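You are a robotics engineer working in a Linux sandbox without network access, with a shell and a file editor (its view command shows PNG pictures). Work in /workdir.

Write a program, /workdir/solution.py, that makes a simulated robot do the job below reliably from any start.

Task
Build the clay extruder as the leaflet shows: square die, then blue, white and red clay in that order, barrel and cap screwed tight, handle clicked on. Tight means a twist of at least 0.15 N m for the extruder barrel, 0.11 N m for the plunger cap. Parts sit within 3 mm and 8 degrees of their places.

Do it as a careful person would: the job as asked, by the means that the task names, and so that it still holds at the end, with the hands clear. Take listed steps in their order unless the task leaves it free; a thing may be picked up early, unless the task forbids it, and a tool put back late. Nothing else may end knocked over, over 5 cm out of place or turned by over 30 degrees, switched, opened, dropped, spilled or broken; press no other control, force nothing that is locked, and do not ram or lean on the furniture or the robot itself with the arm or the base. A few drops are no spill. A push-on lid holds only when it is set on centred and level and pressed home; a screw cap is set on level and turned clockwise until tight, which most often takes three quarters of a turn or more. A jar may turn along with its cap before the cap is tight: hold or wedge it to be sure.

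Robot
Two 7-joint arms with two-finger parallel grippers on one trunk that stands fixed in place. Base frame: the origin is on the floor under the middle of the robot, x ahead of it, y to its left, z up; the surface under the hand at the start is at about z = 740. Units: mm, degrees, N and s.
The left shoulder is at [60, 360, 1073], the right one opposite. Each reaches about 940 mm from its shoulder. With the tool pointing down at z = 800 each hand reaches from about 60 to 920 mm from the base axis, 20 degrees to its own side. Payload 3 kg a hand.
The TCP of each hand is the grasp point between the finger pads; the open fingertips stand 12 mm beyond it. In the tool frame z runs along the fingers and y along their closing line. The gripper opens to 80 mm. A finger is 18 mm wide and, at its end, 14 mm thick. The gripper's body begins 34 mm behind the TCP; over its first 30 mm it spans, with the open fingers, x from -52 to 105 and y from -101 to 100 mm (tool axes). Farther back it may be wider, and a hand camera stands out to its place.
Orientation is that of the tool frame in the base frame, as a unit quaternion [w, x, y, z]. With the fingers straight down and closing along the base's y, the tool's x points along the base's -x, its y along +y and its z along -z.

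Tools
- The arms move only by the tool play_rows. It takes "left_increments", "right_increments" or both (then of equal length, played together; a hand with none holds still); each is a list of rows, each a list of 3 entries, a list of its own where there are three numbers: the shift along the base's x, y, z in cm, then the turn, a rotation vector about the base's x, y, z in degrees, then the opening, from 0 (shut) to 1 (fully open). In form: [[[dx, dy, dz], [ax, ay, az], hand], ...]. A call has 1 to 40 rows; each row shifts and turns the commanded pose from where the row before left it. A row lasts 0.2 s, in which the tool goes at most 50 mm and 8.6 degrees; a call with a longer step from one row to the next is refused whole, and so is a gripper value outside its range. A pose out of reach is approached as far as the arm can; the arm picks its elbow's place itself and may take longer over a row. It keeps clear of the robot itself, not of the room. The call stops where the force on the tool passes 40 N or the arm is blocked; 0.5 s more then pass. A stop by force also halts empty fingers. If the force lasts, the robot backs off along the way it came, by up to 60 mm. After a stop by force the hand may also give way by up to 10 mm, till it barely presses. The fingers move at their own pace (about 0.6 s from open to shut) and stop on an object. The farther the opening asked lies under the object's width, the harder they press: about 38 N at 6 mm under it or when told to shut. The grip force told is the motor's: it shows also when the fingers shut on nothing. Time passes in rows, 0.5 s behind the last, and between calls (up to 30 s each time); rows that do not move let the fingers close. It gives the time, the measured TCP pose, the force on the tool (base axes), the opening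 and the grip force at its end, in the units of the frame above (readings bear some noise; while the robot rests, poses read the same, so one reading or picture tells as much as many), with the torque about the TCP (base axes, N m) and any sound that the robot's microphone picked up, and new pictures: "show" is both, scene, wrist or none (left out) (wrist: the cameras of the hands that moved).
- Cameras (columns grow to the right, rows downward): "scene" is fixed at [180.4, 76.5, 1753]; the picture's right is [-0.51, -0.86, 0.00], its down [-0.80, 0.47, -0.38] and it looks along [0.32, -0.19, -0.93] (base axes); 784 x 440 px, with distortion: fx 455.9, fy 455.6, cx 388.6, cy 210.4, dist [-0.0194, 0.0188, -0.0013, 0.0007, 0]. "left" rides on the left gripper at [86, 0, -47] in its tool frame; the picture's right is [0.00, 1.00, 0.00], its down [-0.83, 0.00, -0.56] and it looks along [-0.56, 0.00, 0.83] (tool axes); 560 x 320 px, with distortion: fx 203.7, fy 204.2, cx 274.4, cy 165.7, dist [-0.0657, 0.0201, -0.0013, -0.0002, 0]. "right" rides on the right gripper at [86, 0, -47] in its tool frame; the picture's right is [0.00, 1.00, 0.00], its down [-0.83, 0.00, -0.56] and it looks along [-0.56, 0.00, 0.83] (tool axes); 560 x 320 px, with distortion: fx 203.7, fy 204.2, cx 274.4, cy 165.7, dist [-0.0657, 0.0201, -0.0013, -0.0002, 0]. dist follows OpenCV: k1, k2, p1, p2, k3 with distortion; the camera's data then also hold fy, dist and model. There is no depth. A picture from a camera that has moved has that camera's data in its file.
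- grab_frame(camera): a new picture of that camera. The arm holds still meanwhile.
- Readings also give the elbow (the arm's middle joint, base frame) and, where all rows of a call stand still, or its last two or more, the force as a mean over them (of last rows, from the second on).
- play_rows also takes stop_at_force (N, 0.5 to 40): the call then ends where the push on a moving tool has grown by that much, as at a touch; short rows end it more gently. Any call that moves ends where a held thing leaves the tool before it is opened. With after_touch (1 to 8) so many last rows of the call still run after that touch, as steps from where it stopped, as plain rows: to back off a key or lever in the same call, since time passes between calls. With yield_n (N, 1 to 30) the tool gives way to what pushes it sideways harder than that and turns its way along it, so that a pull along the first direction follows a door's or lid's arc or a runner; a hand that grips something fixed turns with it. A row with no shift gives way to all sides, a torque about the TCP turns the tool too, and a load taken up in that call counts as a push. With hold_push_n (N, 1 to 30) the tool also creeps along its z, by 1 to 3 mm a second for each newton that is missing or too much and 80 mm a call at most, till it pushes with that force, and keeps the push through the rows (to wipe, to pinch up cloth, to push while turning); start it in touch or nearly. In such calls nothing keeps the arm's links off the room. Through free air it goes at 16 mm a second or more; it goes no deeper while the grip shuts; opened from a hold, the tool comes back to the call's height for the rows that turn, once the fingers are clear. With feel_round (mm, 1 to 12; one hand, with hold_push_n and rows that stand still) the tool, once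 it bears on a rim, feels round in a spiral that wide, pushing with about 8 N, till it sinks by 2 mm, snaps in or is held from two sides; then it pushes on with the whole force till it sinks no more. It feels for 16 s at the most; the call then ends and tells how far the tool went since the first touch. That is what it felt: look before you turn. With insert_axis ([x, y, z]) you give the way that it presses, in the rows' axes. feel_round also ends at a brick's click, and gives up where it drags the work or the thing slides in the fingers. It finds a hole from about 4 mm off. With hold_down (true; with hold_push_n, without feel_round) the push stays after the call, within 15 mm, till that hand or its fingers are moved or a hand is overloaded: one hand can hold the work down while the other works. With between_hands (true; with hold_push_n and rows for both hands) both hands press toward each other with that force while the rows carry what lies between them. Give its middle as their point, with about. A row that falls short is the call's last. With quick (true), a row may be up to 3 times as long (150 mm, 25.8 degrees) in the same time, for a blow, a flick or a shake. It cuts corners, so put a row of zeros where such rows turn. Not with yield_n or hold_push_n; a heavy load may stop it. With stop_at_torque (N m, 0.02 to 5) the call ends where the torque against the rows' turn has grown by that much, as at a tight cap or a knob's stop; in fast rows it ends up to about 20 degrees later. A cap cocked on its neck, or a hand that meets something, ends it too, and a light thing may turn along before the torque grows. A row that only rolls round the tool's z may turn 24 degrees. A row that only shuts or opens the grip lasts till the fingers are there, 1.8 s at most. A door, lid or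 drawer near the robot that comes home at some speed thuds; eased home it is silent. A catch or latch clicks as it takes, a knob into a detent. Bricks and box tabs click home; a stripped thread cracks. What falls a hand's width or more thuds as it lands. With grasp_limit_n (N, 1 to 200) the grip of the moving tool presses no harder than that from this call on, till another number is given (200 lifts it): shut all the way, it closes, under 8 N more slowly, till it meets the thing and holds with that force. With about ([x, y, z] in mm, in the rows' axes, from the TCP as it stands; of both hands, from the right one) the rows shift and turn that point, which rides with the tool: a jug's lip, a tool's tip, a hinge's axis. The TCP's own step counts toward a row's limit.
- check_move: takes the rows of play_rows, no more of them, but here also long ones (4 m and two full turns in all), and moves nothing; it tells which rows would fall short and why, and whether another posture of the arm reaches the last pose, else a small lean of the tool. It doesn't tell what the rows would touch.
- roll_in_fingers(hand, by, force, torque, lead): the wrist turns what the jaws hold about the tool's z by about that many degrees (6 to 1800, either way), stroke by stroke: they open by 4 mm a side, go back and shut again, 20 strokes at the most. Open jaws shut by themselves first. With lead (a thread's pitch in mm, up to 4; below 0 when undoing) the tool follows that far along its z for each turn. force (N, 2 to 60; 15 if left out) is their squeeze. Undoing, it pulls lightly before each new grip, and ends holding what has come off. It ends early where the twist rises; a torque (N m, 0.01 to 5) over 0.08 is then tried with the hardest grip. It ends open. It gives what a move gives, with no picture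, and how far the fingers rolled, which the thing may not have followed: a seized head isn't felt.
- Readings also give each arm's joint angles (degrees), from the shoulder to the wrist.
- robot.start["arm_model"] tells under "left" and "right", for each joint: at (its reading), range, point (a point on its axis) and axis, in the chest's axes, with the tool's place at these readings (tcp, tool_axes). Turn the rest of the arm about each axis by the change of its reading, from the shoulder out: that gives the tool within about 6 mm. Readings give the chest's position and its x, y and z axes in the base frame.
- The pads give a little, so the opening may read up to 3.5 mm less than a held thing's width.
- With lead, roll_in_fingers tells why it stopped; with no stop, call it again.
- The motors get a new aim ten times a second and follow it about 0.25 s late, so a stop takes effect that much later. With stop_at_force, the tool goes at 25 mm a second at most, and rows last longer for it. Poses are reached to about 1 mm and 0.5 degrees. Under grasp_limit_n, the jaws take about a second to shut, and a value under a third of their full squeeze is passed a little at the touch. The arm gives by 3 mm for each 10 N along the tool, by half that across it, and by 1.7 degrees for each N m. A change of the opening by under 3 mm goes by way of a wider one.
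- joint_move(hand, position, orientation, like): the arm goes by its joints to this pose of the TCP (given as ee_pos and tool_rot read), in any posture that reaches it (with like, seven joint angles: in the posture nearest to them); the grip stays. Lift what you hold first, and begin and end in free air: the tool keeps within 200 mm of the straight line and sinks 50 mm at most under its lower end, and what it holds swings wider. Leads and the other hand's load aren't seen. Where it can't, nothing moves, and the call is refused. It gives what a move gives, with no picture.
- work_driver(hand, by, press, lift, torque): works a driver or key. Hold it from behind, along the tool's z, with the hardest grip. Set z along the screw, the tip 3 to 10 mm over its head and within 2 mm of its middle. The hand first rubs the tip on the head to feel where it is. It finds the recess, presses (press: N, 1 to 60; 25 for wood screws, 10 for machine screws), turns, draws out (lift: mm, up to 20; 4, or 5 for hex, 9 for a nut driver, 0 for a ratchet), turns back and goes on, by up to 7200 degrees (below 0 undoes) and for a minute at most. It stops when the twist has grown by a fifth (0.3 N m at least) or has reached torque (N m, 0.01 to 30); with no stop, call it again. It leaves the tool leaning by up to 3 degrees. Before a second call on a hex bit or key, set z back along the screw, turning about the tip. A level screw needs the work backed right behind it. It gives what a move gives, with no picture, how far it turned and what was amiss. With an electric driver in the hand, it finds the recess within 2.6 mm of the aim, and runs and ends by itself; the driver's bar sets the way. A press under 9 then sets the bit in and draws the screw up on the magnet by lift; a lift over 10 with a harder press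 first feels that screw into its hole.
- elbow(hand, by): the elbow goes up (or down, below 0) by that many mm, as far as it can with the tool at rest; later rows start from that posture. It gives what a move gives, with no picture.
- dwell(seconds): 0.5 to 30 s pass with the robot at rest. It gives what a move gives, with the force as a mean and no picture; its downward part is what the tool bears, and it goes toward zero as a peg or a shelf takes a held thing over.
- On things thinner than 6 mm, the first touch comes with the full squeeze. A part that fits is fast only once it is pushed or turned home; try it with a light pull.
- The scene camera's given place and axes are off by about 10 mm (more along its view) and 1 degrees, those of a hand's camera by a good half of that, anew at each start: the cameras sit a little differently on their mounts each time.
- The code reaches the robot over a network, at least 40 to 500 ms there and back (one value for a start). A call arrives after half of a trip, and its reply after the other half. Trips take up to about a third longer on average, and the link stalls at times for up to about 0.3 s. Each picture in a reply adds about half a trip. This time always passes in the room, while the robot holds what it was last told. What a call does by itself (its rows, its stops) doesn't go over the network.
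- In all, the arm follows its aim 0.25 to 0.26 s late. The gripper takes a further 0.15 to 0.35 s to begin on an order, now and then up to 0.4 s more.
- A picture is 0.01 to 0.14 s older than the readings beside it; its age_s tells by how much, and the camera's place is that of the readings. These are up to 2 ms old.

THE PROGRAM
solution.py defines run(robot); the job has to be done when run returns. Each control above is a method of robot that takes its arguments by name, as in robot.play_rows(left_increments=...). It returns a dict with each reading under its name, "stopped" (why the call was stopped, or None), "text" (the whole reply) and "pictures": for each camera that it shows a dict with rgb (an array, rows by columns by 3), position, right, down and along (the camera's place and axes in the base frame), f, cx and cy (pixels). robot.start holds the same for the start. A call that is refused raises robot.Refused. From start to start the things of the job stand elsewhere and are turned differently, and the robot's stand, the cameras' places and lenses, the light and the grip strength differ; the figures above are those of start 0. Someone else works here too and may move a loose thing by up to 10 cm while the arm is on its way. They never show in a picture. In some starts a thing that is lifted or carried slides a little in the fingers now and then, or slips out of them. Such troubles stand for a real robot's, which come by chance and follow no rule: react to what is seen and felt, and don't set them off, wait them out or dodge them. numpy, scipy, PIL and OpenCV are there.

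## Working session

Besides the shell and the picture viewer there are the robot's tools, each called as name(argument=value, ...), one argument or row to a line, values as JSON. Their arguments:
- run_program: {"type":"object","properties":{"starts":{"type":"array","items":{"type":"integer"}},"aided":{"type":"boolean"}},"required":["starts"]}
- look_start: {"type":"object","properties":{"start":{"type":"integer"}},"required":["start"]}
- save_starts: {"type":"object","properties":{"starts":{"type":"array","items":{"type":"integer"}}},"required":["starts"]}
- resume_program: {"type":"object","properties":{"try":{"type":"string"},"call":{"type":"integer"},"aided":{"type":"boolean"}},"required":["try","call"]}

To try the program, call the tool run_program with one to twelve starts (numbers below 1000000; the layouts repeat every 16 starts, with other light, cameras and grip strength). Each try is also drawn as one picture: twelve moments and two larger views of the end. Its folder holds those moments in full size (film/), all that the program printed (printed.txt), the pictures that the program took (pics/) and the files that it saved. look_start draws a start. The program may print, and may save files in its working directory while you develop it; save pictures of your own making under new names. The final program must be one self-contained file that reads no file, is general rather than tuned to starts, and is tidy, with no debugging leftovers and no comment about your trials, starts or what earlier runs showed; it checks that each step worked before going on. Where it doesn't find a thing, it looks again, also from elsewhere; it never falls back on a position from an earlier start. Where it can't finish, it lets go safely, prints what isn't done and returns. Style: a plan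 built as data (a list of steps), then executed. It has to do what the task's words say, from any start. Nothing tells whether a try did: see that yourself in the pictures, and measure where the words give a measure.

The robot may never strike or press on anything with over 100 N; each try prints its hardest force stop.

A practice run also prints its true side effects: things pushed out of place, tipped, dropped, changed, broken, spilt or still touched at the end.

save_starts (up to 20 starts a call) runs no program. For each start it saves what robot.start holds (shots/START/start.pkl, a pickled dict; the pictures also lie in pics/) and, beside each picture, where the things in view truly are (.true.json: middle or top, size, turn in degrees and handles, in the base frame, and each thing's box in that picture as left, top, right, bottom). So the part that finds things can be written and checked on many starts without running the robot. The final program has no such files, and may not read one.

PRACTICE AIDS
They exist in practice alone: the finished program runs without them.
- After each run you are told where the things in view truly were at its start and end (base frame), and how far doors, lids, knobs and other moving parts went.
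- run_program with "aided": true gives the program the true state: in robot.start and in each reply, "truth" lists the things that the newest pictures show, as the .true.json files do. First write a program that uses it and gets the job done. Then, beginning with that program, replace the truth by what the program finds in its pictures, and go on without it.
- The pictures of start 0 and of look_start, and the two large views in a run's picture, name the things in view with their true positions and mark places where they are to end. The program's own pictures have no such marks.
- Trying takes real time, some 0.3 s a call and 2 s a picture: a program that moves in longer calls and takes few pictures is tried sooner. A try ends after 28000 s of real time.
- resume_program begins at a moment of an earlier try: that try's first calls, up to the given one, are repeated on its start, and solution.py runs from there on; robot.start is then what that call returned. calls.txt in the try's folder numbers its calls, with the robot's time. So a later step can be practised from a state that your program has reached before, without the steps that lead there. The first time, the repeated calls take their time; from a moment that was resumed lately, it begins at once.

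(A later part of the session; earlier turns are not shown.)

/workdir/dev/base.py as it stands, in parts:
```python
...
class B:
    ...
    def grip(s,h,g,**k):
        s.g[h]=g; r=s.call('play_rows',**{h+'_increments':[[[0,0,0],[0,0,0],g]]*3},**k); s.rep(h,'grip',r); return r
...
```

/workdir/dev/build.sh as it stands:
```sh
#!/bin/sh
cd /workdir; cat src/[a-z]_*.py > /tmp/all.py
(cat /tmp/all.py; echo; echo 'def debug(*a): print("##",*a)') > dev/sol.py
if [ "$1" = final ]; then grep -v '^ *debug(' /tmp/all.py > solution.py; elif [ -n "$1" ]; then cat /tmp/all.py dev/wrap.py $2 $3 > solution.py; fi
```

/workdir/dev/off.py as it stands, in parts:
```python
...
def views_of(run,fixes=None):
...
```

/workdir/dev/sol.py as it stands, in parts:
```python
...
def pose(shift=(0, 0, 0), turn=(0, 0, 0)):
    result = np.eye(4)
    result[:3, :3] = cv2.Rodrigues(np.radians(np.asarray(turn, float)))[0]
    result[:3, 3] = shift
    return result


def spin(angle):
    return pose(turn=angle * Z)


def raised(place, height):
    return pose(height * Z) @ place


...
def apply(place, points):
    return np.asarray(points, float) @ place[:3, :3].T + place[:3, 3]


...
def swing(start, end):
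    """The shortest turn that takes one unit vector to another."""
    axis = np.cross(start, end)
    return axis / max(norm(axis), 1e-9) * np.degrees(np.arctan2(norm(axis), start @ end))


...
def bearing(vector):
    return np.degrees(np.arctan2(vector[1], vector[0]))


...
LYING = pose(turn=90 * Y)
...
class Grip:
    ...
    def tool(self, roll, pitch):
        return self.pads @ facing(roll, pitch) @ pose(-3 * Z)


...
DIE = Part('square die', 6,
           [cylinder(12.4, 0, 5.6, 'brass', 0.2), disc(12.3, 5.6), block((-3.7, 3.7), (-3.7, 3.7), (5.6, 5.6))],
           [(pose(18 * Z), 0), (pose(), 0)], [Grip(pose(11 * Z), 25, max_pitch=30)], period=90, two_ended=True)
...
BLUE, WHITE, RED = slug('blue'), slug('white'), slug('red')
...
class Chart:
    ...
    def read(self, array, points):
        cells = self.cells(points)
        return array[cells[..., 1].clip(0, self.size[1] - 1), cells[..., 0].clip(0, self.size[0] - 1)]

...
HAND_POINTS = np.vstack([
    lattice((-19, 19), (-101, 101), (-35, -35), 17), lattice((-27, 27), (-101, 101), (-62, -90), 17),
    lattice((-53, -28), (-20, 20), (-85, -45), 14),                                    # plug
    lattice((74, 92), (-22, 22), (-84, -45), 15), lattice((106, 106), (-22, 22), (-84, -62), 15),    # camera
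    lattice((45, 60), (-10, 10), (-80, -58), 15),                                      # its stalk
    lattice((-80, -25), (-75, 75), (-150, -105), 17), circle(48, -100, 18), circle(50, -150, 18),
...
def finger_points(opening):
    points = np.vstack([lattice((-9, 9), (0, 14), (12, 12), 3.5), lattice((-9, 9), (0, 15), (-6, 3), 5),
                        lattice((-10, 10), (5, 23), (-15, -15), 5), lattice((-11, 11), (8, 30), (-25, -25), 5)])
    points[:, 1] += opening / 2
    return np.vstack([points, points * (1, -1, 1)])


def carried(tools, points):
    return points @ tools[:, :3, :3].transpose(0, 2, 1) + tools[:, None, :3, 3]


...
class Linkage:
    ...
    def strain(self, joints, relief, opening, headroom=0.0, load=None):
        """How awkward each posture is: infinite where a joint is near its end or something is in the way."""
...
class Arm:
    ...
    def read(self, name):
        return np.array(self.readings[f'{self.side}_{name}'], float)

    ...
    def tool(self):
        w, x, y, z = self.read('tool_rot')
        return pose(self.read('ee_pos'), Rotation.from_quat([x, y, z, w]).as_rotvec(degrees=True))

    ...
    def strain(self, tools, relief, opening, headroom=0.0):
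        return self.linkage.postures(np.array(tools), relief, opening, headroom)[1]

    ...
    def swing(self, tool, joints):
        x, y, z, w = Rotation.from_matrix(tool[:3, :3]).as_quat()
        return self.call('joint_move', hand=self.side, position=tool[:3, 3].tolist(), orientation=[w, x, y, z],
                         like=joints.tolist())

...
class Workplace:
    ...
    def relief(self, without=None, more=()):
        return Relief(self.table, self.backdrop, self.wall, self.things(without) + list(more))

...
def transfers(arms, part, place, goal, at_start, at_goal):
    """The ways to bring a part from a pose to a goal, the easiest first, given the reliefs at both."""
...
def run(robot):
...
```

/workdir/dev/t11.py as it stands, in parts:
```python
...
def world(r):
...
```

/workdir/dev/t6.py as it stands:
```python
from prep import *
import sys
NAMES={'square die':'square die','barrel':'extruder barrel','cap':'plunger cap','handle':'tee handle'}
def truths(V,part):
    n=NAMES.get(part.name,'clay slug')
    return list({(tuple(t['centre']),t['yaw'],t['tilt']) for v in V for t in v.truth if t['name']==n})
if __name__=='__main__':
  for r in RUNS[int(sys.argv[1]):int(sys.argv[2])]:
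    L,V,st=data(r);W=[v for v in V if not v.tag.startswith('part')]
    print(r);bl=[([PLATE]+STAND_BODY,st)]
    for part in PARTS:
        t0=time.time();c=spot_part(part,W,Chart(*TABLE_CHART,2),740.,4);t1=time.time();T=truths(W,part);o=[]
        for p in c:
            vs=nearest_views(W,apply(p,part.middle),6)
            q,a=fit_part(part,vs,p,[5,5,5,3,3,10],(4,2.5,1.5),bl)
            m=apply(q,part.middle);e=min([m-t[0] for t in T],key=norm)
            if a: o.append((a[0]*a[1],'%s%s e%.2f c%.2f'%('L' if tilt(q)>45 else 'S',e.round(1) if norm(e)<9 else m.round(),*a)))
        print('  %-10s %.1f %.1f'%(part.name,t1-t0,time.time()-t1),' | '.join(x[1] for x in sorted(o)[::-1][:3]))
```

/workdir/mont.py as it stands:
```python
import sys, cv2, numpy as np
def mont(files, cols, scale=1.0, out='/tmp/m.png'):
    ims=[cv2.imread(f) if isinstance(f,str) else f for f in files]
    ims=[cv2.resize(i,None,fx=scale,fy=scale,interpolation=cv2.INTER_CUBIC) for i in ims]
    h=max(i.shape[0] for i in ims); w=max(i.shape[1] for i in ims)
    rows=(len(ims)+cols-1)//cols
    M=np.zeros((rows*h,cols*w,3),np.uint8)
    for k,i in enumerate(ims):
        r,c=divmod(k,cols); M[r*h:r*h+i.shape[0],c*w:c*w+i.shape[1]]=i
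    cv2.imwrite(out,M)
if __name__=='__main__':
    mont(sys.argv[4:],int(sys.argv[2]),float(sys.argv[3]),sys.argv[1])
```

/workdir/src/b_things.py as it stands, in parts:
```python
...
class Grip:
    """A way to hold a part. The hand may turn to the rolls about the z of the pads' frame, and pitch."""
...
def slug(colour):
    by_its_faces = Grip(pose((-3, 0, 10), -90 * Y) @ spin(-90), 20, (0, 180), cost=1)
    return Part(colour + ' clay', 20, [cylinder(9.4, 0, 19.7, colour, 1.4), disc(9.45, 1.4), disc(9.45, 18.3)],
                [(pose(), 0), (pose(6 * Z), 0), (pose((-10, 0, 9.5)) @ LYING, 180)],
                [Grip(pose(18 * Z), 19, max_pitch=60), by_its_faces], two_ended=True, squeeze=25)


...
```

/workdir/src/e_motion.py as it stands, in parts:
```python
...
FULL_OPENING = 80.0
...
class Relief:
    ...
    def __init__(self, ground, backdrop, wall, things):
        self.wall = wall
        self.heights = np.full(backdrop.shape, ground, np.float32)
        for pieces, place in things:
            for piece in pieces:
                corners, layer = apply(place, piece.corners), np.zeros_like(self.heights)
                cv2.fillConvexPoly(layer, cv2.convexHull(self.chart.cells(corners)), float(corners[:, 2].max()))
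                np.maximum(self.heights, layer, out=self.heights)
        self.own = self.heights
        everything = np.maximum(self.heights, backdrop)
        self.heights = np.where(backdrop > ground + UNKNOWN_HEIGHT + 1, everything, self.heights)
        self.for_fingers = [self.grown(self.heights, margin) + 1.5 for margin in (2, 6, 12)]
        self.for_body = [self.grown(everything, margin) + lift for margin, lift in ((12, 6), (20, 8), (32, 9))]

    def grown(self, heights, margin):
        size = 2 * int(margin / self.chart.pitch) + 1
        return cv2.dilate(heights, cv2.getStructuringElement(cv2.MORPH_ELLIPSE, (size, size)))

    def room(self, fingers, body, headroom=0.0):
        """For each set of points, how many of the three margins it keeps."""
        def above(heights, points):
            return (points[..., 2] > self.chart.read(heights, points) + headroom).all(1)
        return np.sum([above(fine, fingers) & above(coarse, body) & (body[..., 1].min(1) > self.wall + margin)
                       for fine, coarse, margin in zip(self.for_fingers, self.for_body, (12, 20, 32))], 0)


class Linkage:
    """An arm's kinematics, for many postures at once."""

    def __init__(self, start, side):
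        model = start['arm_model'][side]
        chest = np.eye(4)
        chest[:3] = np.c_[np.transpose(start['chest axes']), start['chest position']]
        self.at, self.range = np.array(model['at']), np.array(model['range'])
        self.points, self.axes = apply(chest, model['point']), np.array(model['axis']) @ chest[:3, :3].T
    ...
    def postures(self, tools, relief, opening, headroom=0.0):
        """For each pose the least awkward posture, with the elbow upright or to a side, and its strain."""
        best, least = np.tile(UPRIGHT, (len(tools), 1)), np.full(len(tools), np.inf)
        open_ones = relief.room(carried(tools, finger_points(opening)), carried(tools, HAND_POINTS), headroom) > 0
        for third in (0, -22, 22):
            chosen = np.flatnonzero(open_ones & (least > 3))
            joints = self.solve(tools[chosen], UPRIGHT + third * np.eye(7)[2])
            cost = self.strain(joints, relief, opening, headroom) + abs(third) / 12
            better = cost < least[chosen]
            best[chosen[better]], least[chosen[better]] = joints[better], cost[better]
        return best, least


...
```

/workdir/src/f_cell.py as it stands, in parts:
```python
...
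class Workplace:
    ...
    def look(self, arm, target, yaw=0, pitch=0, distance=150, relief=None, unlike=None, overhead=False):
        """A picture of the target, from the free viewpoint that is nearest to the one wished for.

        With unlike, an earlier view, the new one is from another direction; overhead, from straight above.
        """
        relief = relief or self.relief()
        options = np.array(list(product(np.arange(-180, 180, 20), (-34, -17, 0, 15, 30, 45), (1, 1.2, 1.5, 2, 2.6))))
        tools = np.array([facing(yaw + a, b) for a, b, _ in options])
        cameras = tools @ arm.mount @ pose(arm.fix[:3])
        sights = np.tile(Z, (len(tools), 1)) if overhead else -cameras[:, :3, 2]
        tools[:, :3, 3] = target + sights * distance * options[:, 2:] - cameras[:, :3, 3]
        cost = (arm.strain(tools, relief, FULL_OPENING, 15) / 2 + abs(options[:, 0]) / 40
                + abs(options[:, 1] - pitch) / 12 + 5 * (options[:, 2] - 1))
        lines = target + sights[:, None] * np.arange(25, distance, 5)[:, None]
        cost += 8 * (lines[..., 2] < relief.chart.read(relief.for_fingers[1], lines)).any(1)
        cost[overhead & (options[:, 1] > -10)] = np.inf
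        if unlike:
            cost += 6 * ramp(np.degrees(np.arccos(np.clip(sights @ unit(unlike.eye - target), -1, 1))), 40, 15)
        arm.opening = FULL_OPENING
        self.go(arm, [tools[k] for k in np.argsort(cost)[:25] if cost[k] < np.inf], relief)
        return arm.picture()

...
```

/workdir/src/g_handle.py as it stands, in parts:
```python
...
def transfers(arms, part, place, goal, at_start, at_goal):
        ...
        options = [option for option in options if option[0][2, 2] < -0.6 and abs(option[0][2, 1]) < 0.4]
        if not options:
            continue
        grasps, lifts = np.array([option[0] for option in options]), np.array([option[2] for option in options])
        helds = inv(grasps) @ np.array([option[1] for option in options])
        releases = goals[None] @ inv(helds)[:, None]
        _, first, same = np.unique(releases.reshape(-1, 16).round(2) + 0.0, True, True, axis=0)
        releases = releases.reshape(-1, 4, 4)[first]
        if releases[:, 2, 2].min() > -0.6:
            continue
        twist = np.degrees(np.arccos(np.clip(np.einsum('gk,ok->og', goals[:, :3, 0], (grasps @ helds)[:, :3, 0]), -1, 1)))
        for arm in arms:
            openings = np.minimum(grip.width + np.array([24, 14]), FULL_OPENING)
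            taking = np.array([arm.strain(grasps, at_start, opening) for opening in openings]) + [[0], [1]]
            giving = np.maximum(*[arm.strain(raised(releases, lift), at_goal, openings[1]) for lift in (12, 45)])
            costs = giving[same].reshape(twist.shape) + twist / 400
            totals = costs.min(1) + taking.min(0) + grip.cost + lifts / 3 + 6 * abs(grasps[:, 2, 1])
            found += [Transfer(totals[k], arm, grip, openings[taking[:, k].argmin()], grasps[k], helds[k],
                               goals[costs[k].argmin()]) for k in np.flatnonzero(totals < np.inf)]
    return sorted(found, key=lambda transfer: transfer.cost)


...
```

```bash
cd /workdir/dev; cat > t13.py <<'E'
from t11 import *
w=world('016_start19');del w.places[DIE];part=BLUE;R=w.relief(part);place=w.places[part]
print((place-w.stand)[:3].round(2))
place = pose(place[:3, 3], swing(Z, place[:3, 2])) @ spin(bearing(place[:, 2]))
g=part.grips[1]
for roll in g.rolls:
  for pitch in (-45,-37,-30,-22,-15,-7,0,7,15,22,30,37,45):
    o=[]
    for lift in(0,3,5):
        T=raised(place@g.tool(roll,pitch),lift)[None]
        F=carried(T,finger_points(34))[0];B=carried(T,HAND_POINTS)[0]
        f=F[:,2]-R.chart.read(R.for_fingers[0],F);b=B[:,2]-R.chart.read(R.for_body[0],B)
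        o.append('f%.0f b%.0f %s %s'%(f.min(),b.min(),HAND_POINTS[b.argmin()].round(),[a.strain(T,R,34)[0].round(1).item() for a in w.arms]))
    print(roll,pitch,T[0,:3,2].round(1),*o[::2])
import cProfile
w=world('016_start25');p=w.places[RED];m=apply(p,RED.middle);w.places[RED]=pose((*m[:2],749.5),bearing(p[:,2])*Z)@LYING@pose(-RED.middle)
cProfile.run("transfers(w.arms,RED,w.places[RED],raised(w.stand,153),R,R)",'/tmp/p');import pstats;pstats.Stats('/tmp/p').sort_stats('cumtime').print_stats(10)
E
python t13.py | cut -c1-170
```

```text
[[-1.000e+00  2.000e-02  1.000e+00  7.077e+01]
 [ 1.600e-01 -1.000e-02 -2.000e-02  1.018e+01]
 [-9.900e-01  1.600e-01 -1.000e+00  8.830e+00]]
0 -45 [ 0.   0.7 -0.7] f-49 b-89 [-19. 101. -35.] [inf, inf] f-44 b-84 [-19. 101. -35.] [inf, inf]
0 -37 [ 0.   0.6 -0.8] f-48 b-83 [-19. 101. -35.] [inf, inf] f-43 b-78 [-19. 101. -35.] [inf, inf]
0 -30 [ 0.   0.5 -0.9] f-47 b-79 [-19. 101. -35.] [inf, inf] f-42 b-74 [-19. 101. -35.] [inf, inf]
0 -22 [ 0.   0.4 -0.9] f-46 b-73 [-19. 101. -35.] [inf, inf] f-41 b-68 [-19. 101. -35.] [inf, inf]
0 -15 [ 0.   0.3 -1. ] f-45 b-68 [-19. 101. -35.] [inf, inf] f-40 b-63 [-19. 101. -35.] [inf, inf]
0 -7 [ 0.   0.1 -1. ] f-44 b-64 [-19. 101. -35.] [inf, inf] f-39 b-59 [-19. 101. -35.] [inf, inf]
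0 0 [ 0. -0. -1.] f-43 b-64 [-19. 101. -35.] [inf, inf] f-38 b-59 [-19. 101. -35.] [inf, inf]
0 7 [-0.  -0.1 -1. ] f-43 b-61 [-19. 101. -35.] [inf, inf] f-38 b-56 [-19. 101. -35.] [inf, inf]
0 15 [-0.  -0.3 -1. ] f-43 b-60 [ 19. 101. -35.] [inf, inf] f-38 b-55 [ 19. 101. -35.] [inf, inf]
0 22 [-0.  -0.4 -0.9] f-43 b-63 [ 19. 101. -35.] [inf, inf] f-38 b-58 [ 19. 101. -35.] [inf, inf]
0 30 [-0.  -0.5 -0.9] f-43 b-67 [ 19. 101. -35.] [inf, inf] f-38 b-62 [ 19. 101. -35.] [inf, inf]
0 37 [-0.  -0.6 -0.8] f-43 b-71 [ 19. 101. -35.] [inf, inf] f-38 b-66 [ 19. 101. -35.] [inf, inf]
0 45 [-0.  -0.7 -0.7] f-43 b-76 [ 19. 101. -35.] [inf, inf] f-38 b-71 [ 19. 101. -35.] [inf, inf]
180 -45 [-0.  -0.7 -0.7] f-43 b-76 [ -19. -101.  -35.] [inf, inf] f-38 b-71 [ -19. -101.  -35.] [inf, inf]
180 -37 [-0.  -0.6 -0.8] f-43 b-71 [ -19. -101.  -35.] [inf, inf] f-38 b-66 [ -19. -101.  -35.] [inf, inf]
180 -30 [-0.  -0.5 -0.9] f-43 b-67 [ -19. -101.  -35.] [inf, inf] f-38 b-62 [ -19. -101.  -35.] [inf, inf]
180 -22 [-0.  -0.4 -0.9] f-43 b-63 [ -19. -101.  -35.] [inf, inf] f-38 b-58 [ -19. -101.  -35.] [inf, inf]
180 -15 [-0.  -0.3 -1. ] f-43 b-60 [ -19. -101.  -35.] [inf, inf] f-38 b-55 [ -19. -101.  -35.] [inf, inf]
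180 -7 [-0.  -0.1 -1. ] f-43 b-61 [  19. -101.  -35.] [inf, inf] f-38 b-56 [  19. -101.  -35.] [inf, inf]
180 0 [ 0. -0. -1.] f-43 b-64 [  19. -101.  -35.] [inf, inf] f-38 b-59 [  19. -101.  -35.] [inf, inf]
180 7 [ 0.   0.1 -1. ] f-44 b-64 [  19. -101.  -35.] [inf, inf] f-39 b-59 [  19. -101.  -35.] [inf, inf]
180 15 [ 0.   0.3 -1. ] f-45 b-68 [  19. -101.  -35.] [inf, inf] f-40 b-63 [  19. -101.  -35.] [inf, inf]
180 22 [ 0.   0.4 -0.9] f-46 b-73 [  19. -101.  -35.] [inf, inf] f-41 b-68 [  19. -101.  -35.] [inf, inf]
180 30 [ 0.   0.5 -0.9] f-47 b-79 [  19. -101.  -35.] [inf, inf] f-42 b-74 [  19. -101.  -35.] [inf, inf]
180 37 [ 0.   0.6 -0.8] f-48 b-83 [  19. -101.  -35.] [inf, inf] f-43 b-78 [  19. -101.  -35.] [inf, inf]
180 45 [ 0.   0.7 -0.7] f-49 b-89 [  19. -101.  -35.] [inf, inf] f-44 b-84 [  19. -101.  -35.] [inf, inf]
Tue Dec 22 14:32:39 2026    /tmp/p

         227098 function calls in 2.092 seconds

   Ordered by: cumulative time
   List reduced from 165 to 10 due to restriction <10>

   ncalls  tottime  percall  cumtime  percall filename:lineno(function)
        1    0.000    0.000    2.092    2.092 {built-in method builtins.exec}
        1    0.000    0.000    2.091    2.091 <string>:1(<module>)
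        1    0.007    0.007    2.091    2.091 /workdir/dev/sol.py:1082(transfers)
        8    0.000    0.000    1.958    0.245 /workdir/dev/sol.py:780(strain)
        8    0.002    0.000    1.958    0.245 /workdir/dev/sol.py:741(postures)
       32    0.003    0.000    1.057    0.033 /workdir/dev/sol.py:667(room)
      192    0.080    0.000    1.021    0.005 /workdir/dev/sol.py:669(above)
       24    0.070    0.003    0.998    0.042 /workdir/dev/sol.py:720(strain)
      192    0.265    0.001    0.933    0.005 /workdir/dev/sol.py:328(read)
       24    0.105    0.004    0.659    0.027 /workdir/dev/sol.py:702(solve)
```

```bash
cd /workdir; python - <<'E'
p='/workdir/src/b_things.py';s=open(p).read()
s=s.replace("by_its_faces = Grip(pose((-3, 0, 10), -90 * Y) @ spin(-90), 20, (0, 180), cost=1)","as_it_lies = Grip(pose((-3, 0, 10), -90 * Y), 19.5, (0, 90, 180, 270), 30)")
s=s.replace("[Grip(pose(18 * Z), 19, max_pitch=60), by_its_faces]","[Grip(pose(18 * Z), 19), as_it_lies]")
open(p,'w').write(s)
p='/workdir/src/e_motion.py';s=open(p).read()
a=s.index("        def above(heights");b=s.index("class Linkage")
s=s[:a]+'''        def above(layers, points):
            return (points[..., 2:] > self.chart.read(layers, points) + headroom).all(1)
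        off_the_wall = body[..., 1].min(1)[:, None] > self.wall + np.array([12, 20, 32])
        return (above(self.for_fingers, fingers) & above(self.for_body, body) & off_the_wall).sum(1)


'''+s[b:]
s=s.replace("self.for_fingers = [self.grown(self.heights, margin) + 1.5 for margin in (2, 6, 12)]","self.for_fingers = np.dstack([self.grown(self.heights, margin) + 1.5 for margin in (2, 6, 12)])")
s=s.replace("self.for_body = [self.grown(everything, margin) + lift for margin, lift in ((12, 6), (20, 8), (32, 9))]","self.for_body = np.dstack([self.grown(everything, margin) + lift for margin, lift in ((12, 6), (20, 8), (32, 9))])")
open(p,'w').write(s)
p='/workdir/src/f_cell.py';s=open(p).read()
s=s.replace("relief.for_fingers[1], lines","relief.for_fingers[..., 1], lines")
open(p,'w').write(s)
p='/workdir/src/g_handle.py';s=open(p).read()
a=s.index("        for arm in arms:\n            openings");b=s.index("            totals =")
s=s[:a]+'''        for arm in arms:
            openings = np.minimum(grip.width + np.array([24, 14]), FULL_OPENING)
            taking = np.array([arm.strain(grasps, at_start, opening) for opening in openings]) + [[0], [1]]
            giving, needed = np.full(len(releases), np.inf), np.unique(same.reshape(twist.shape)[taking.min(0) < np.inf])
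            giving[needed] = np.maximum(*[arm.strain(raised(releases[needed], lift), at_goal, openings[1])
                                          for lift in (12, 45)])
            costs = giving[same].reshape(twist.shape) + twist / 400
'''+s[b:]
s=s.replace("""        if releases[:, 2, 2].min() > -0.6:
            continue
""","")
open(p,'w').write(s)
p='/workdir/src/e_motion.py';s=open(p).read()
s=s.replace("""        open_ones = relief.room(carried(tools, finger_points(opening)), carried(tools, HAND_POINTS), headroom) > 0
""","""        open_ones = tools[:, 2, 2] < -0.6
        hands = [carried(tools[open_ones], points) for points in (finger_points(opening), HAND_POINTS)]
        open_ones[open_ones] = relief.room(*hands, headroom) > 0
""").replace("open_ones[open_ones] =","open_ones[open_ones.copy()] =")
open(p,'w').write(s)
E
dev/build.sh dev; cd dev; (python t11.py 4 5 > /tmp/a.txt 2>&1 &  python t11.py 6 7 > /tmp/b.txt 2>&1; wait); cat /tmp/a.txt /tmp/b.txt
```

```text
016_start19 blue clay [71. 10.  9.] 89 90 direct NONE | aside now NONE | early r c5.5 p82 w19 0.3 33
016_start19 r c0.0 p0 w25 | l c0.0 p0 w26 | NONE | r c5.0 p0 w19 | r c5.0 p0 w19 | r c0.0 p0 w10 | r c1.5 p8 w20
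016_start25 red clay [ -81. -272.    9.] 90 90 direct NONE | aside now r c1.8 p90 w19 | early r c1.8 p90 w19 0.4 39
016_start25 r c1.1 p15 w25 | r c0.0 p0 w26 | r c0.0 p0 w19 | r c0.0 p0 w19 | NONE | l c0.0 p0 w10 | l c1.3 p15 w20
```

run_program(
  starts=[32,47],
  aided=true,
)

```text
start 32: the program ran to its end; ended at 611 s after 291 calls; force stops 0; side effects: none; picture: runs/018_start32/film.png
truly, at the start (base frame, mm): square die middle [506.0, 205.0, 761.0], turned -90.0 degrees; clay slug middle [552.0, 22.0, 750.0], turned -46.0 degrees; clay slug middle [671.0, -256.0, 750.0], turned -151.0 degrees; clay slug middle [395.0, -43.0, 750.0], turned -132.0 degrees; extruder barrel middle [586.0, 119.0, 802.0], turned -90.0 degrees; plunger cap middle [612.0, -238.0, 781.0], turned -78.0 degrees; tee handle middle [416.0, -228.0, 750.0], turned -84.0 degrees; small tile middle [525.0, -300.0, 743.0], turned -90.0 degrees; triangle die middle [506.0, 148.0, 761.0], turned -90.0 degrees; leaf rod middle [525.0, 288.0, 763.0], turned -103.0 degrees; round die middle [507.0, 91.0, 761.0], turned -90.0 degrees; die board middle [546.0, 149.0, 755.0], turned -90.0 degrees; leaf rod middle [525.0, 347.0, 763.0], turned -80.0 degrees; leaf rod middle [600.0, 347.0, 763.0], turned -91.0 degrees; filler rod middle [525.0, 406.0, 763.0], turned -97.0 degrees; filler rod middle [605.0, 406.0, 763.0], turned -90.0 degrees
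truly, at the end (base frame, mm): square die middle [560.0, -79.0, 785.0], turned -95.0 degrees; clay slug middle [561.0, -80.0, 798.0], turned -42.0 degrees; clay slug middle [560.0, -80.0, 818.0], turned -163.0 degrees; extruder barrel middle [560.0, -80.0, 840.0], turned -108.0 degrees; plunger cap middle [560.0, -80.0, 925.0], turned -76.0 degrees; tee handle middle [560.0, -80.0, 967.0], turned -90.0 degrees; leaf rod middle [525.0, 347.0, 763.0], turned -80.0 degrees; filler rod middle [525.0, 406.0, 763.0], turned -97.0 degrees; leaf rod middle [525.0, 288.0, 763.0], turned -103.0 degrees; small tile middle [525.0, -300.0, 743.0], turned -90.0 degrees; leaf rod middle [600.0, 347.0, 763.0], turned -91.0 degrees; filler rod middle [605.0, 406.0, 763.0], turned -90.0 degrees; clay work tile middle [565.0, 405.0, 743.0], turned -90.0 degrees; filler rod middle [605.0, 463.0, 763.0], turned -91.0 degrees; triangle die middle [506.0, 148.0, 761.0], turned -90.0 degrees; filler rod middle [605.0, 520.0, 763.0], turned -93.0 degrees
calls 291 real 399 cpu 41

start 47: the program ran to its end; ended at 613 s after 396 calls; force stops 0; side effects: none; picture: runs/018_start47/film.png
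truly, at the start (base frame, mm): square die middle [416.0, 197.0, 761.0], turned -97.0 degrees; clay slug middle [461.0, -457.0, 750.0], turned -116.0 degrees; clay slug middle [543.0, -199.0, 750.0], turned 44.0 degrees; clay slug middle [479.0, -287.0, 756.0], turned 91.0 degrees; extruder barrel middle [484.0, 101.0, 802.0], turned -97.0 degrees; plunger cap middle [434.0, -19.0, 781.0], turned 109.0 degrees; tee handle middle [606.0, -174.0, 750.0], turned 84.0 degrees; leaf rod middle [525.0, 288.0, 763.0], turned -103.0 degrees; leaf rod middle [600.0, 347.0, 763.0], turned -91.0 degrees; leaf rod middle [525.0, 347.0, 763.0], turned -80.0 degrees; filler rod middle [605.0, 406.0, 763.0], turned -90.0 degrees; die board middle [449.0, 135.0, 755.0], turned -97.0 degrees; filler rod middle [525.0, 406.0, 763.0], turned -97.0 degrees; triangle die middle [409.0, 140.0, 761.0], turned -97.0 degrees; small tile middle [419.0, -244.0, 743.0], turned -54.0 degrees; clay work tile middle [565.0, 405.0, 743.0], turned -90.0 degrees
truly, at the end (base frame, mm): clay slug middle [560.0, -81.0, 818.0], turned 54.0 degrees; clay slug middle [479.0, -287.0, 756.0], turned 91.0 degrees; extruder barrel middle [560.0, -80.0, 840.0], turned -107.0 degrees; plunger cap middle [434.0, -19.0, 781.0], turned 109.0 degrees; tee handle middle [600.0, -279.0, 750.0], turned 0.0 degrees; leaf rod middle [525.0, 347.0, 763.0], turned -80.0 degrees; filler rod middle [525.0, 406.0, 763.0], turned -97.0 degrees; leaf rod middle [525.0, 288.0, 763.0], turned -103.0 degrees; filler rod middle [525.0, 463.0, 763.0], turned -85.0 degrees; small tile middle [419.0, -244.0, 743.0], turned -54.0 degrees; leaf rod middle [600.0, 347.0, 763.0], turned -91.0 degrees; filler rod middle [605.0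, 406.0, 763.0], turned -90.0 degrees; clay work tile middle [565.0, 405.0, 743.0], turned -90.0 degrees; filler rod middle [605.0, 463.0, 763.0], turned -91.0 degrees; triangle die middle [409.0, 140.0, 761.0], turned -97.0 degrees; die board middle [449.0, 135.0, 755.0], turned -97.0 degrees
lay the square die in the cup: the square die slipped out of the fingers
lay the square die in the cup: the square die does not sit in the fingers as it should
stand the barrel in the cup: the barrel slipped out of the fingers
drop in the red clay: no free way to the red clay
drop in the red clay: no free way to the red clay
drop in the red clay: no free way to the red clay
drop in the red clay: no free way to the red clay
Not done: drop in the red clay; set the cap on the barrel; screw the cap down; tighten the cap and the barrel; click the handle on
calls 396 real 400 cpu 59
```

```bash
cd /workdir; grep '##' runs/018_start32/out.txt | cut -c1-200; echo; grep -n '##' runs/018_start47/out.txt | cut -c1-200
```

```text
## STEP find the stand and the parts
## STEP lay the square die in the cup
## examine square die [505.9 205.7 761. ] 0 0.81
## hover square die [ 0.2 -1.   0. ] 0.94
## way square die right 0.0 pitch 0 open 49.0
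## held square die foot [ 0.  -0.3  1.3] turn [-0.1 -1.2 -0. ] 0.88
## feed square die False 2.4 of 2.3264771245141427 [-0.1 -0.3]
## die [-0.3  1.7 -0.4] 10 -6 0.4
## STEP clear the way
## STEP stand the barrel in the cup
## examine barrel [586.3 119.  802.4] 0 0.93
## hover barrel [-0.  -0.2 -0.6] 0.96
## way barrel left 0.0 pitch 0 open 50.0
## held barrel foot [ 0.4  0.1 -0.6] turn [ 0.3 -0.9  0. ] 0.85
## feed barrel True 3.4 of 8.0 [-0.5  0.9]
## STEP screw the barrel down
## roll None 950.0 -4.5
## roll the twist at the wrist rose to the torque asked for 149.0 -4.0
## STEP drop in the blue clay
## examine blue clay [552.   21.8 750. ] 0 0.97
## hover blue clay [1.3 0.1 0.4] 0.99
## way blue clay right 1.5 pitch 0 open 43.0
## held blue clay foot [ 3.3 -1.1 -0.8] turn [ 1.1  7.8 -0.1] 0.83
## feed blue clay True 2.7 of 5.927417001889498 [ 0.7 -0.3]
## bore [-0.53 -0.66  1.01] 1.0
## STEP drop in the white clay
## examine white clay [ 670.4 -255.9  749.9] 0 0.75
## hover white clay [-0.6  1.2  0.8] 0.89
## way white clay right 2.0 pitch 8 open 43.0
## held white clay foot [ 3.1 -0.6 -1.1] turn [0.8 0.3 0.1] 0.6
## feed white clay False 6.0 of 4.977359398276746 [0.6 0.2]
## bore [-0.45 -0.15  0.29] 0.15
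## STEP drop in the red clay
## examine red clay [394.6 -42.7 749.9] 0 0.86
## hover red clay [0.6 0.5 0.5] 0.98
## way red clay right 0.0 pitch 0 open 43.0
## held red clay foot [ 2.1 -1.9 -1.6] turn [0.8 0.5 0. ] 0.87
## feed red clay True 0.2 of 5.689017555492019 [0.4 0.3]
## felt 7.4 [1.6 0.9]
## bore [-0.79  0.4   0.33] 0.34
## STEP set the cap on the barrel
## examine cap [ 611.4 -237.9  781.4] 0 0.97
## hover cap [ 0.5  0.6 -0.3] 0.97
## way cap right 0.0 pitch 0 open 34.5
## held cap foot [ 0.3 -0.4  0.6] turn [ 0.1 -0.3  0.2] 0.8
## feed cap True 6.2 of 9.5 [ 0.  -0.9]
## STEP screw the cap down
## roll None 920.0 -4.6
## roll the twist at the wrist rose to the torque asked for 22.0 -4.5
## STEP tighten the cap and the barrel
## tighten cap stopped in row 12 (right hand): the torque grew by the amount asked; the commanded pose is now the measured one [ 0.02 -0.03 -0.18] [0.6 0.5 0.8]
## STEP click the handle on
## examine handle [ 415.3 -227.7  749.8] 0 0.86
## hover handle [ 0.6 -0.3 -0.5] 0.99
## way handle right 1.0 pitch 0 open 44.0
## held handle foot [-0.1 -0.5  1.1] turn [-0.  -3.2  0.3] 0.61
## feed handle True 8.6 of 10.5 [ 0.6 -0.9]
## press None 958.3
## pull stopped in row 8 (right hand): the force on the tool changed by as much as was asked; the commanded pose now lies on the row's line, as far along as the tool got [ 2.6 -3.7 -0.2] 958.3

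1:## STEP find the stand and the parts
45:## STEP lay the square die in the cup
51:## examine square die [416.  196.8 761.1] 0 0.84
56:## hover square die [ 0.3 -0.9 -0.2] 0.91
62:## TROUBLE the square die slipped out of the fingers
64:## STEP lay the square die in the cup
77:## examine square die [416.6 196.4 761.1] 0 0.83
83:## hover square die [ 0.1 -1.  -0.2] 0.92
89:## way square die right 0.0 pitch 0 open 49.0
94:## held square die foot [-1.2 -1.  -1.1] turn [0.2 0.5 0.1] 0.34
95:## TROUBLE the square die does not sit in the fingers as it should
99:## held square die foot [ 2.2 -0.2 -2.3] turn [ 0.2 -0.2  0. ] 0.41
110:## STEP lay the square die in the cup
116:## examine square die [ 598.1 -277.6  742.7] 0 0.9
120:## hover square die [-0.5  0.   0.1] 0.88
126:## way square die right 0.0 pitch 0 open 49.0
130:## held square die foot [ 1.2 -0.6  0.2] turn [-0.3  1.3  0. ] 0.92
136:## feed square die False -0.2 of 0.3944015055203043 [-0.2 -0.4]
141:## die [1.3 0.6 3.7] 14 0 0.01
142:## STEP clear the way
174:## examine white clay [ 543.2 -199.   749.7] 0 0.82
179:## examine handle [ 605.7 -174.2  749.6] 0 0.82
183:## hover handle [ 0.5 -0.1 -0.7] 0.92
189:## aside handle right 5.2 [ 600. -280.  740.] 0
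192:## held handle foot [ 0.1 -0.8 -0.1] turn [ 0.2 -0.5 -0.3] 0.75
205:## STEP stand the barrel in the cup
214:## examine barrel [484.4 100.4 802.4] 0 0.93
219:## hover barrel [0.2 0.1 0.2] 0.95
225:## way barrel right 0.0 pitch 0 open 50.0
227:## TROUBLE the barrel slipped out of the fingers
229:## STEP stand the barrel in the cup
243:## examine barrel [485.  101.1 802.4] 0 0.97
248:## hover barrel [ 0.3 -0.   0.2] 0.97
254:## way barrel right 0.0 pitch 0 open 50.0
258:## held barrel foot [ 0.1 -1.1 -0. ] turn [ 0.2 -1.2 -0. ] 0.89
268:## feed barrel True 3.2 of 8.0 [2.2 0. ]
270:## STEP screw the barrel down
286:## roll None 950.0 -3.8
288:## roll the twist at the wrist rose to the torque asked for 2.0 -3.6
290:## STEP drop in the blue clay
297:## examine blue clay [ 462.  -455.5  750. ] 0 0.0
309:## examine blue clay [ 546.5 -483.4  749.9] 0 0.96
313:## hover blue clay [-0.8  1.6  0.7] 0.96
320:## way blue clay right 2.3 pitch 7 open 43.0
324:## held blue clay foot [ 4.7 -1.  -1.7] turn [ 0.9  6.6 -0.2] 0.63
330:## feed blue clay True 0.6 of 4.52840652614509 [-0.1  0.6]
332:## felt 6.3 [-3.8  2.4]
337:## bore [-1.33 -0.33  0.72] 0.99
338:## STEP drop in the white clay
347:## examine white clay [ 542.7 -198.9  749.9] 0 0.75
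351:## hover white clay [-0.6  0.9  0.7] 0.91
357:## way white clay right 1.5 pitch 0 open 43.0
361:## held white clay foot [ 2.5 -1.  -0.9] turn [-0.4  0.3  0. ] 0.65
374:## feed white clay True 0.2 of 6.924061653121703 [0.  0.3]
376:## felt 8.4 [-2.4  0.3]
381:## bore [-0.55 -0.16  0.28] 0.09
382:## STEP drop in the red clay
389:## examine red clay [ 478.3 -287.7  755.8] 0 0.9
404:## TROUBLE no free way to the red clay
405:## STEP drop in the red clay
410:## examine red clay [ 478.4 -287.7  755.8] 0 0.88
424:## TROUBLE no free way to the red clay
425:## STEP drop in the red clay
430:## examine red clay [ 478.3 -287.8  755.7] 0 0.87
444:## TROUBLE no free way to the red clay
445:## STEP drop in the red clay
450:## examine red clay [ 478.3 -287.7  755.9] 0 0.95
464:## TROUBLE no free way to the red clay
```

View /workdir/runs/018_start32/film.png

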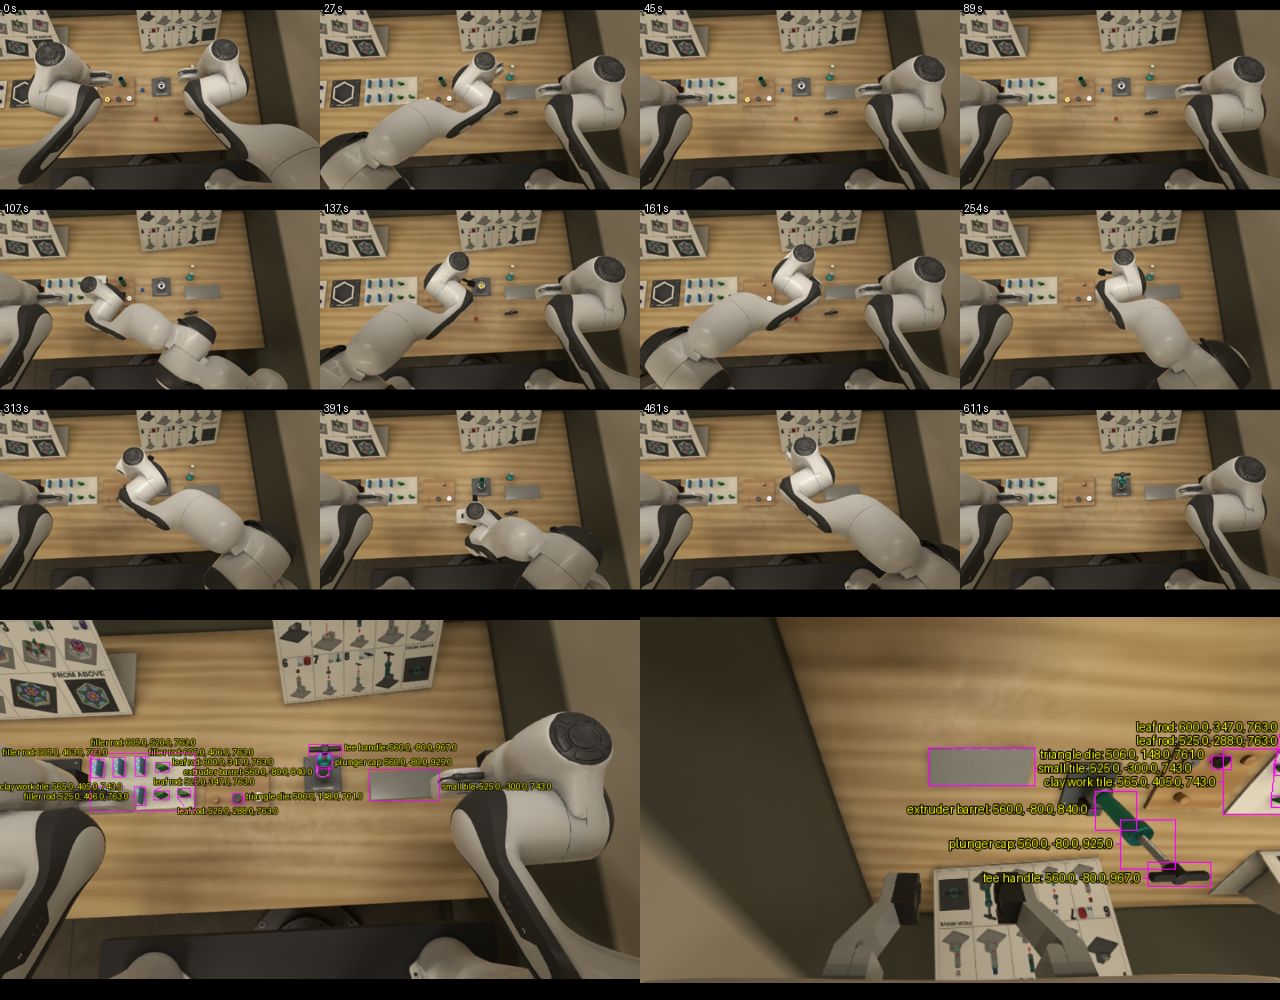

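```bash
cd /workdir; sed -n '55,63p;83,108p;219,228p' runs/018_start47/out.txt | cut -c1-260; cd dev; cat > t14.py <<'E'
from off import *
import sys
def held_views(run):
    L,V,fx=views_of(run)
    return [v for v in V if v.width<30 or 66<v.width<72]
ims=[]
for run in sys.argv[1:]:
    for v in held_views(run):
        ims.append(cv2.resize(v.rgb[110:320,170:380,::-1].astype('u1'),None,fx=1.6,fy=1.6,interpolation=cv2.INTER_CUBIC));cv2.putText(ims[-1],str(v.n),(5,20),0,.6,(255,255,255))
mont(ims,5,1)
E
python t14.py 018_start32 018_start47
```

```text
[52] PIC right []
## hover square die [ 0.3 -0.9 -0.2] 0.91
[53] 100s play r 3 {'stop_at_force': 6} [416.0, 196.8, 776.8] F [-0.1, -0.2, 0.1] Tz -0.02 w 48.9 E -126 
[54] 100s play r 1 {'stop_at_force': 4} [416.1, 196.8, 774.8] F [0.3, 0.4, 0.1] Tz 0.04 w 48.9 E -128 
[55] 101s play r 1 {'stop_at_force': 4} [415.9, 196.7, 772.0] F [0.9, 0.0, 0.3] Tz -0.03 w 48.9 E -124 
[56] 103s play r 3 {'grasp_limit_n': 200} [415.8, 196.3, 771.7] F [-0.8, 0.3, -0.9] Tz -0.02 w 24.0 E -124 
[57] 104s play r 6 {'stop_at_force': 15} [415.5, 196.7, 801.8] F [0.0, 0.6, 0.6] Tz 0.01 w 0.0 E -132 
## TROUBLE the square die slipped out of the fingers
[58] 106s play r 3 {'grasp_limit_n': 200} [416.1, 196.7, 802.1] F [0.2, 0.1, 0.2] Tz 0.03 w 17.2 E -132 
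## hover square die [ 0.1 -1.  -0.2] 0.92
[76] 134s play r 4 {'stop_at_force': 6} [417.5, 196.5, 777.0] F [-0.6, 0.1, 0.2] Tz -0.02 w 49.0 E -127 
[77] 135s play r 1 {'stop_at_force': 4} [417.1, 196.6, 774.0] F [0.2, -0.1, 0.9] Tz 0.02 w 49.0 E -128 
[78] 136s play r 1 {'stop_at_force': 4} [415.6, 195.8, 771.5] F [0.3, -0.6, 0.5] Tz -0.01 w 49.0 E -127 
[79] 138s play r 3 {'grasp_limit_n': 200} [415.7, 195.8, 771.7] F [0.1, 0.2, -0.5] Tz -0.03 w 24.3 E -127 
[80] 139s play r 6 {'stop_at_force': 15} [416.2, 195.8, 801.4] F [-0.7, -0.1, -0.8] Tz -0.01 w 24.3 E -137 
## way square die right 0.0 pitch 0 open 49.0
[81] 141s play r 4  [415.7, 196.7, 891.6] F [0.7, 0.9, -0.6] Tz -0.02 w 24.3 E -162 
[82] 143s join r 0  [559.8, -81.4, 891.7] F [-0.2, 0.4, -0.5] Tz 0.02 w 24.3 E -272 
[83] 144s play r 3  [559.7, -80.6, 834.4] F [0.7, 0.2, -0.4] Tz -0.01 w 24.3 E -255 
[84] PIC right [('square d', [560.0, -79.0, 821.0], -97.0, 0)]
## held square die foot [-1.2 -1.  -1.1] turn [0.2 0.5 0.1] 0.34
## TROUBLE the square die does not sit in the fingers as it should
[85] 146s join r 0  [600.2, -279.5, 793.4] F [-0.8, -0.6, 0.2] Tz -0.02 w 24.3 E -327 
[86] 147s play r 1  [600.3, -280.9, 779.3] F [-0.2, -0.8, 0.3] Tz -0.01 w 24.3 E -330 
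[87] PIC right [('square d', [600.0, -279.0, 765.0], -97.0, 0)]
## held square die foot [ 2.2 -0.2 -2.3] turn [ 0.2 -0.2  0. ] 0.41
[88] 149s play r 1 {'stop_at_force': 4} [598.7, -280.2, 775.3] F [0.0, -0.1, -0.1] Tz 0.03 w 24.3 E -328 
[89] 150s play r 1 {'stop_at_force': 4} [599.1, -279.1, 773.1] F [0.1, 0.8, 0.5] Tz -0.02 w 24.3 E -328 
[90] 150s play r 1 {'stop_at_force': 4} [600.1, -279.3, 771.4] F [-0.2, 0.2, 0.2] Tz 0.0 w 24.3 E -329 
[91] 151s play r 1 {'stop_at_force': 4} [599.2, -278.7, 768.6] F [0.4, -0.3, 0.8] Tz -0.03 w 24.3 E -328 
[92] 152s play r 1 {'stop_at_force': 4} [599.7, -278.5, 766.3] F [0.5, -0.4, -0.5] Tz -0.02 w 24.3 E -327 
[93] 153s play r 1 {'stop_at_force': 4} [599.9, -278.7, 763.8] F [-1.0, -0.4, -0.4] Tz 0.01 w 24.3 E -325 
[94] 154s play r 1 {'stop_at_force': 4} [599.7, -278.5, 760.9] F [-0.3, -0.7, -0.4] Tz 0.01 w 24.3 E -329 
[95] 155s play r 1 {'stop_at_force': 4} [599.9, -278.6, 758.3] F [0.7, 0.6, -0.8] Tz 0.0 w 24.3 E -328 
[96] 156s play r 1 {'stop_at_force': 4} [598.8, -278.3, 756.2] F [0.3, -0.1, 0.3] Tz -0.01 w 24.3 E -327 {'stopped': "stopped in row 1 (right hand): the force on the tool changed by as much as was asked; the commanded pose now lies on the row's line, as far al
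## hover barrel [0.2 0.1 0.2] 0.95
[192] 293s play r 8 {'stop_at_force': 6} [484.1, 99.9, 845.1] F [0.4, 1.4, -0.3] Tz 0.0 w 50.0 E -194 
[193] 294s play r 1 {'stop_at_force': 4} [484.1, 99.7, 842.9] F [-0.6, -0.6, 0.7] Tz -0.01 w 50.0 E -189 
[194] 294s play r 1 {'stop_at_force': 4} [484.4, 100.7, 840.1] F [-0.4, 0.0, -0.4] Tz 0.0 w 50.0 E -188 
[195] 296s play r 3 {'grasp_limit_n': 200} [484.6, 100.6, 840.4] F [0.3, -0.6, -0.3] Tz 0.0 w 25.4 E -188 
[196] 298s play r 6 {'stop_at_force': 15} [485.1, 100.2, 870.3] F [0.0, 1.5, -1.2] Tz 0.01 w 25.0 E -200 
## way barrel right 0.0 pitch 0 open 50.0
[197] 299s play r 1  [485.0, 100.6, 885.0] F [0.7, -0.2, -0.9] Tz -0.01 w 0.0 E -208 
## TROUBLE the barrel slipped out of the fingers
[198] 300s play r 3 {'grasp_limit_n': 200} [484.9, 100.8, 884.9] F [0.0, 0.7, -0.7] Tz -0.01 w 17.3 E -207 
```

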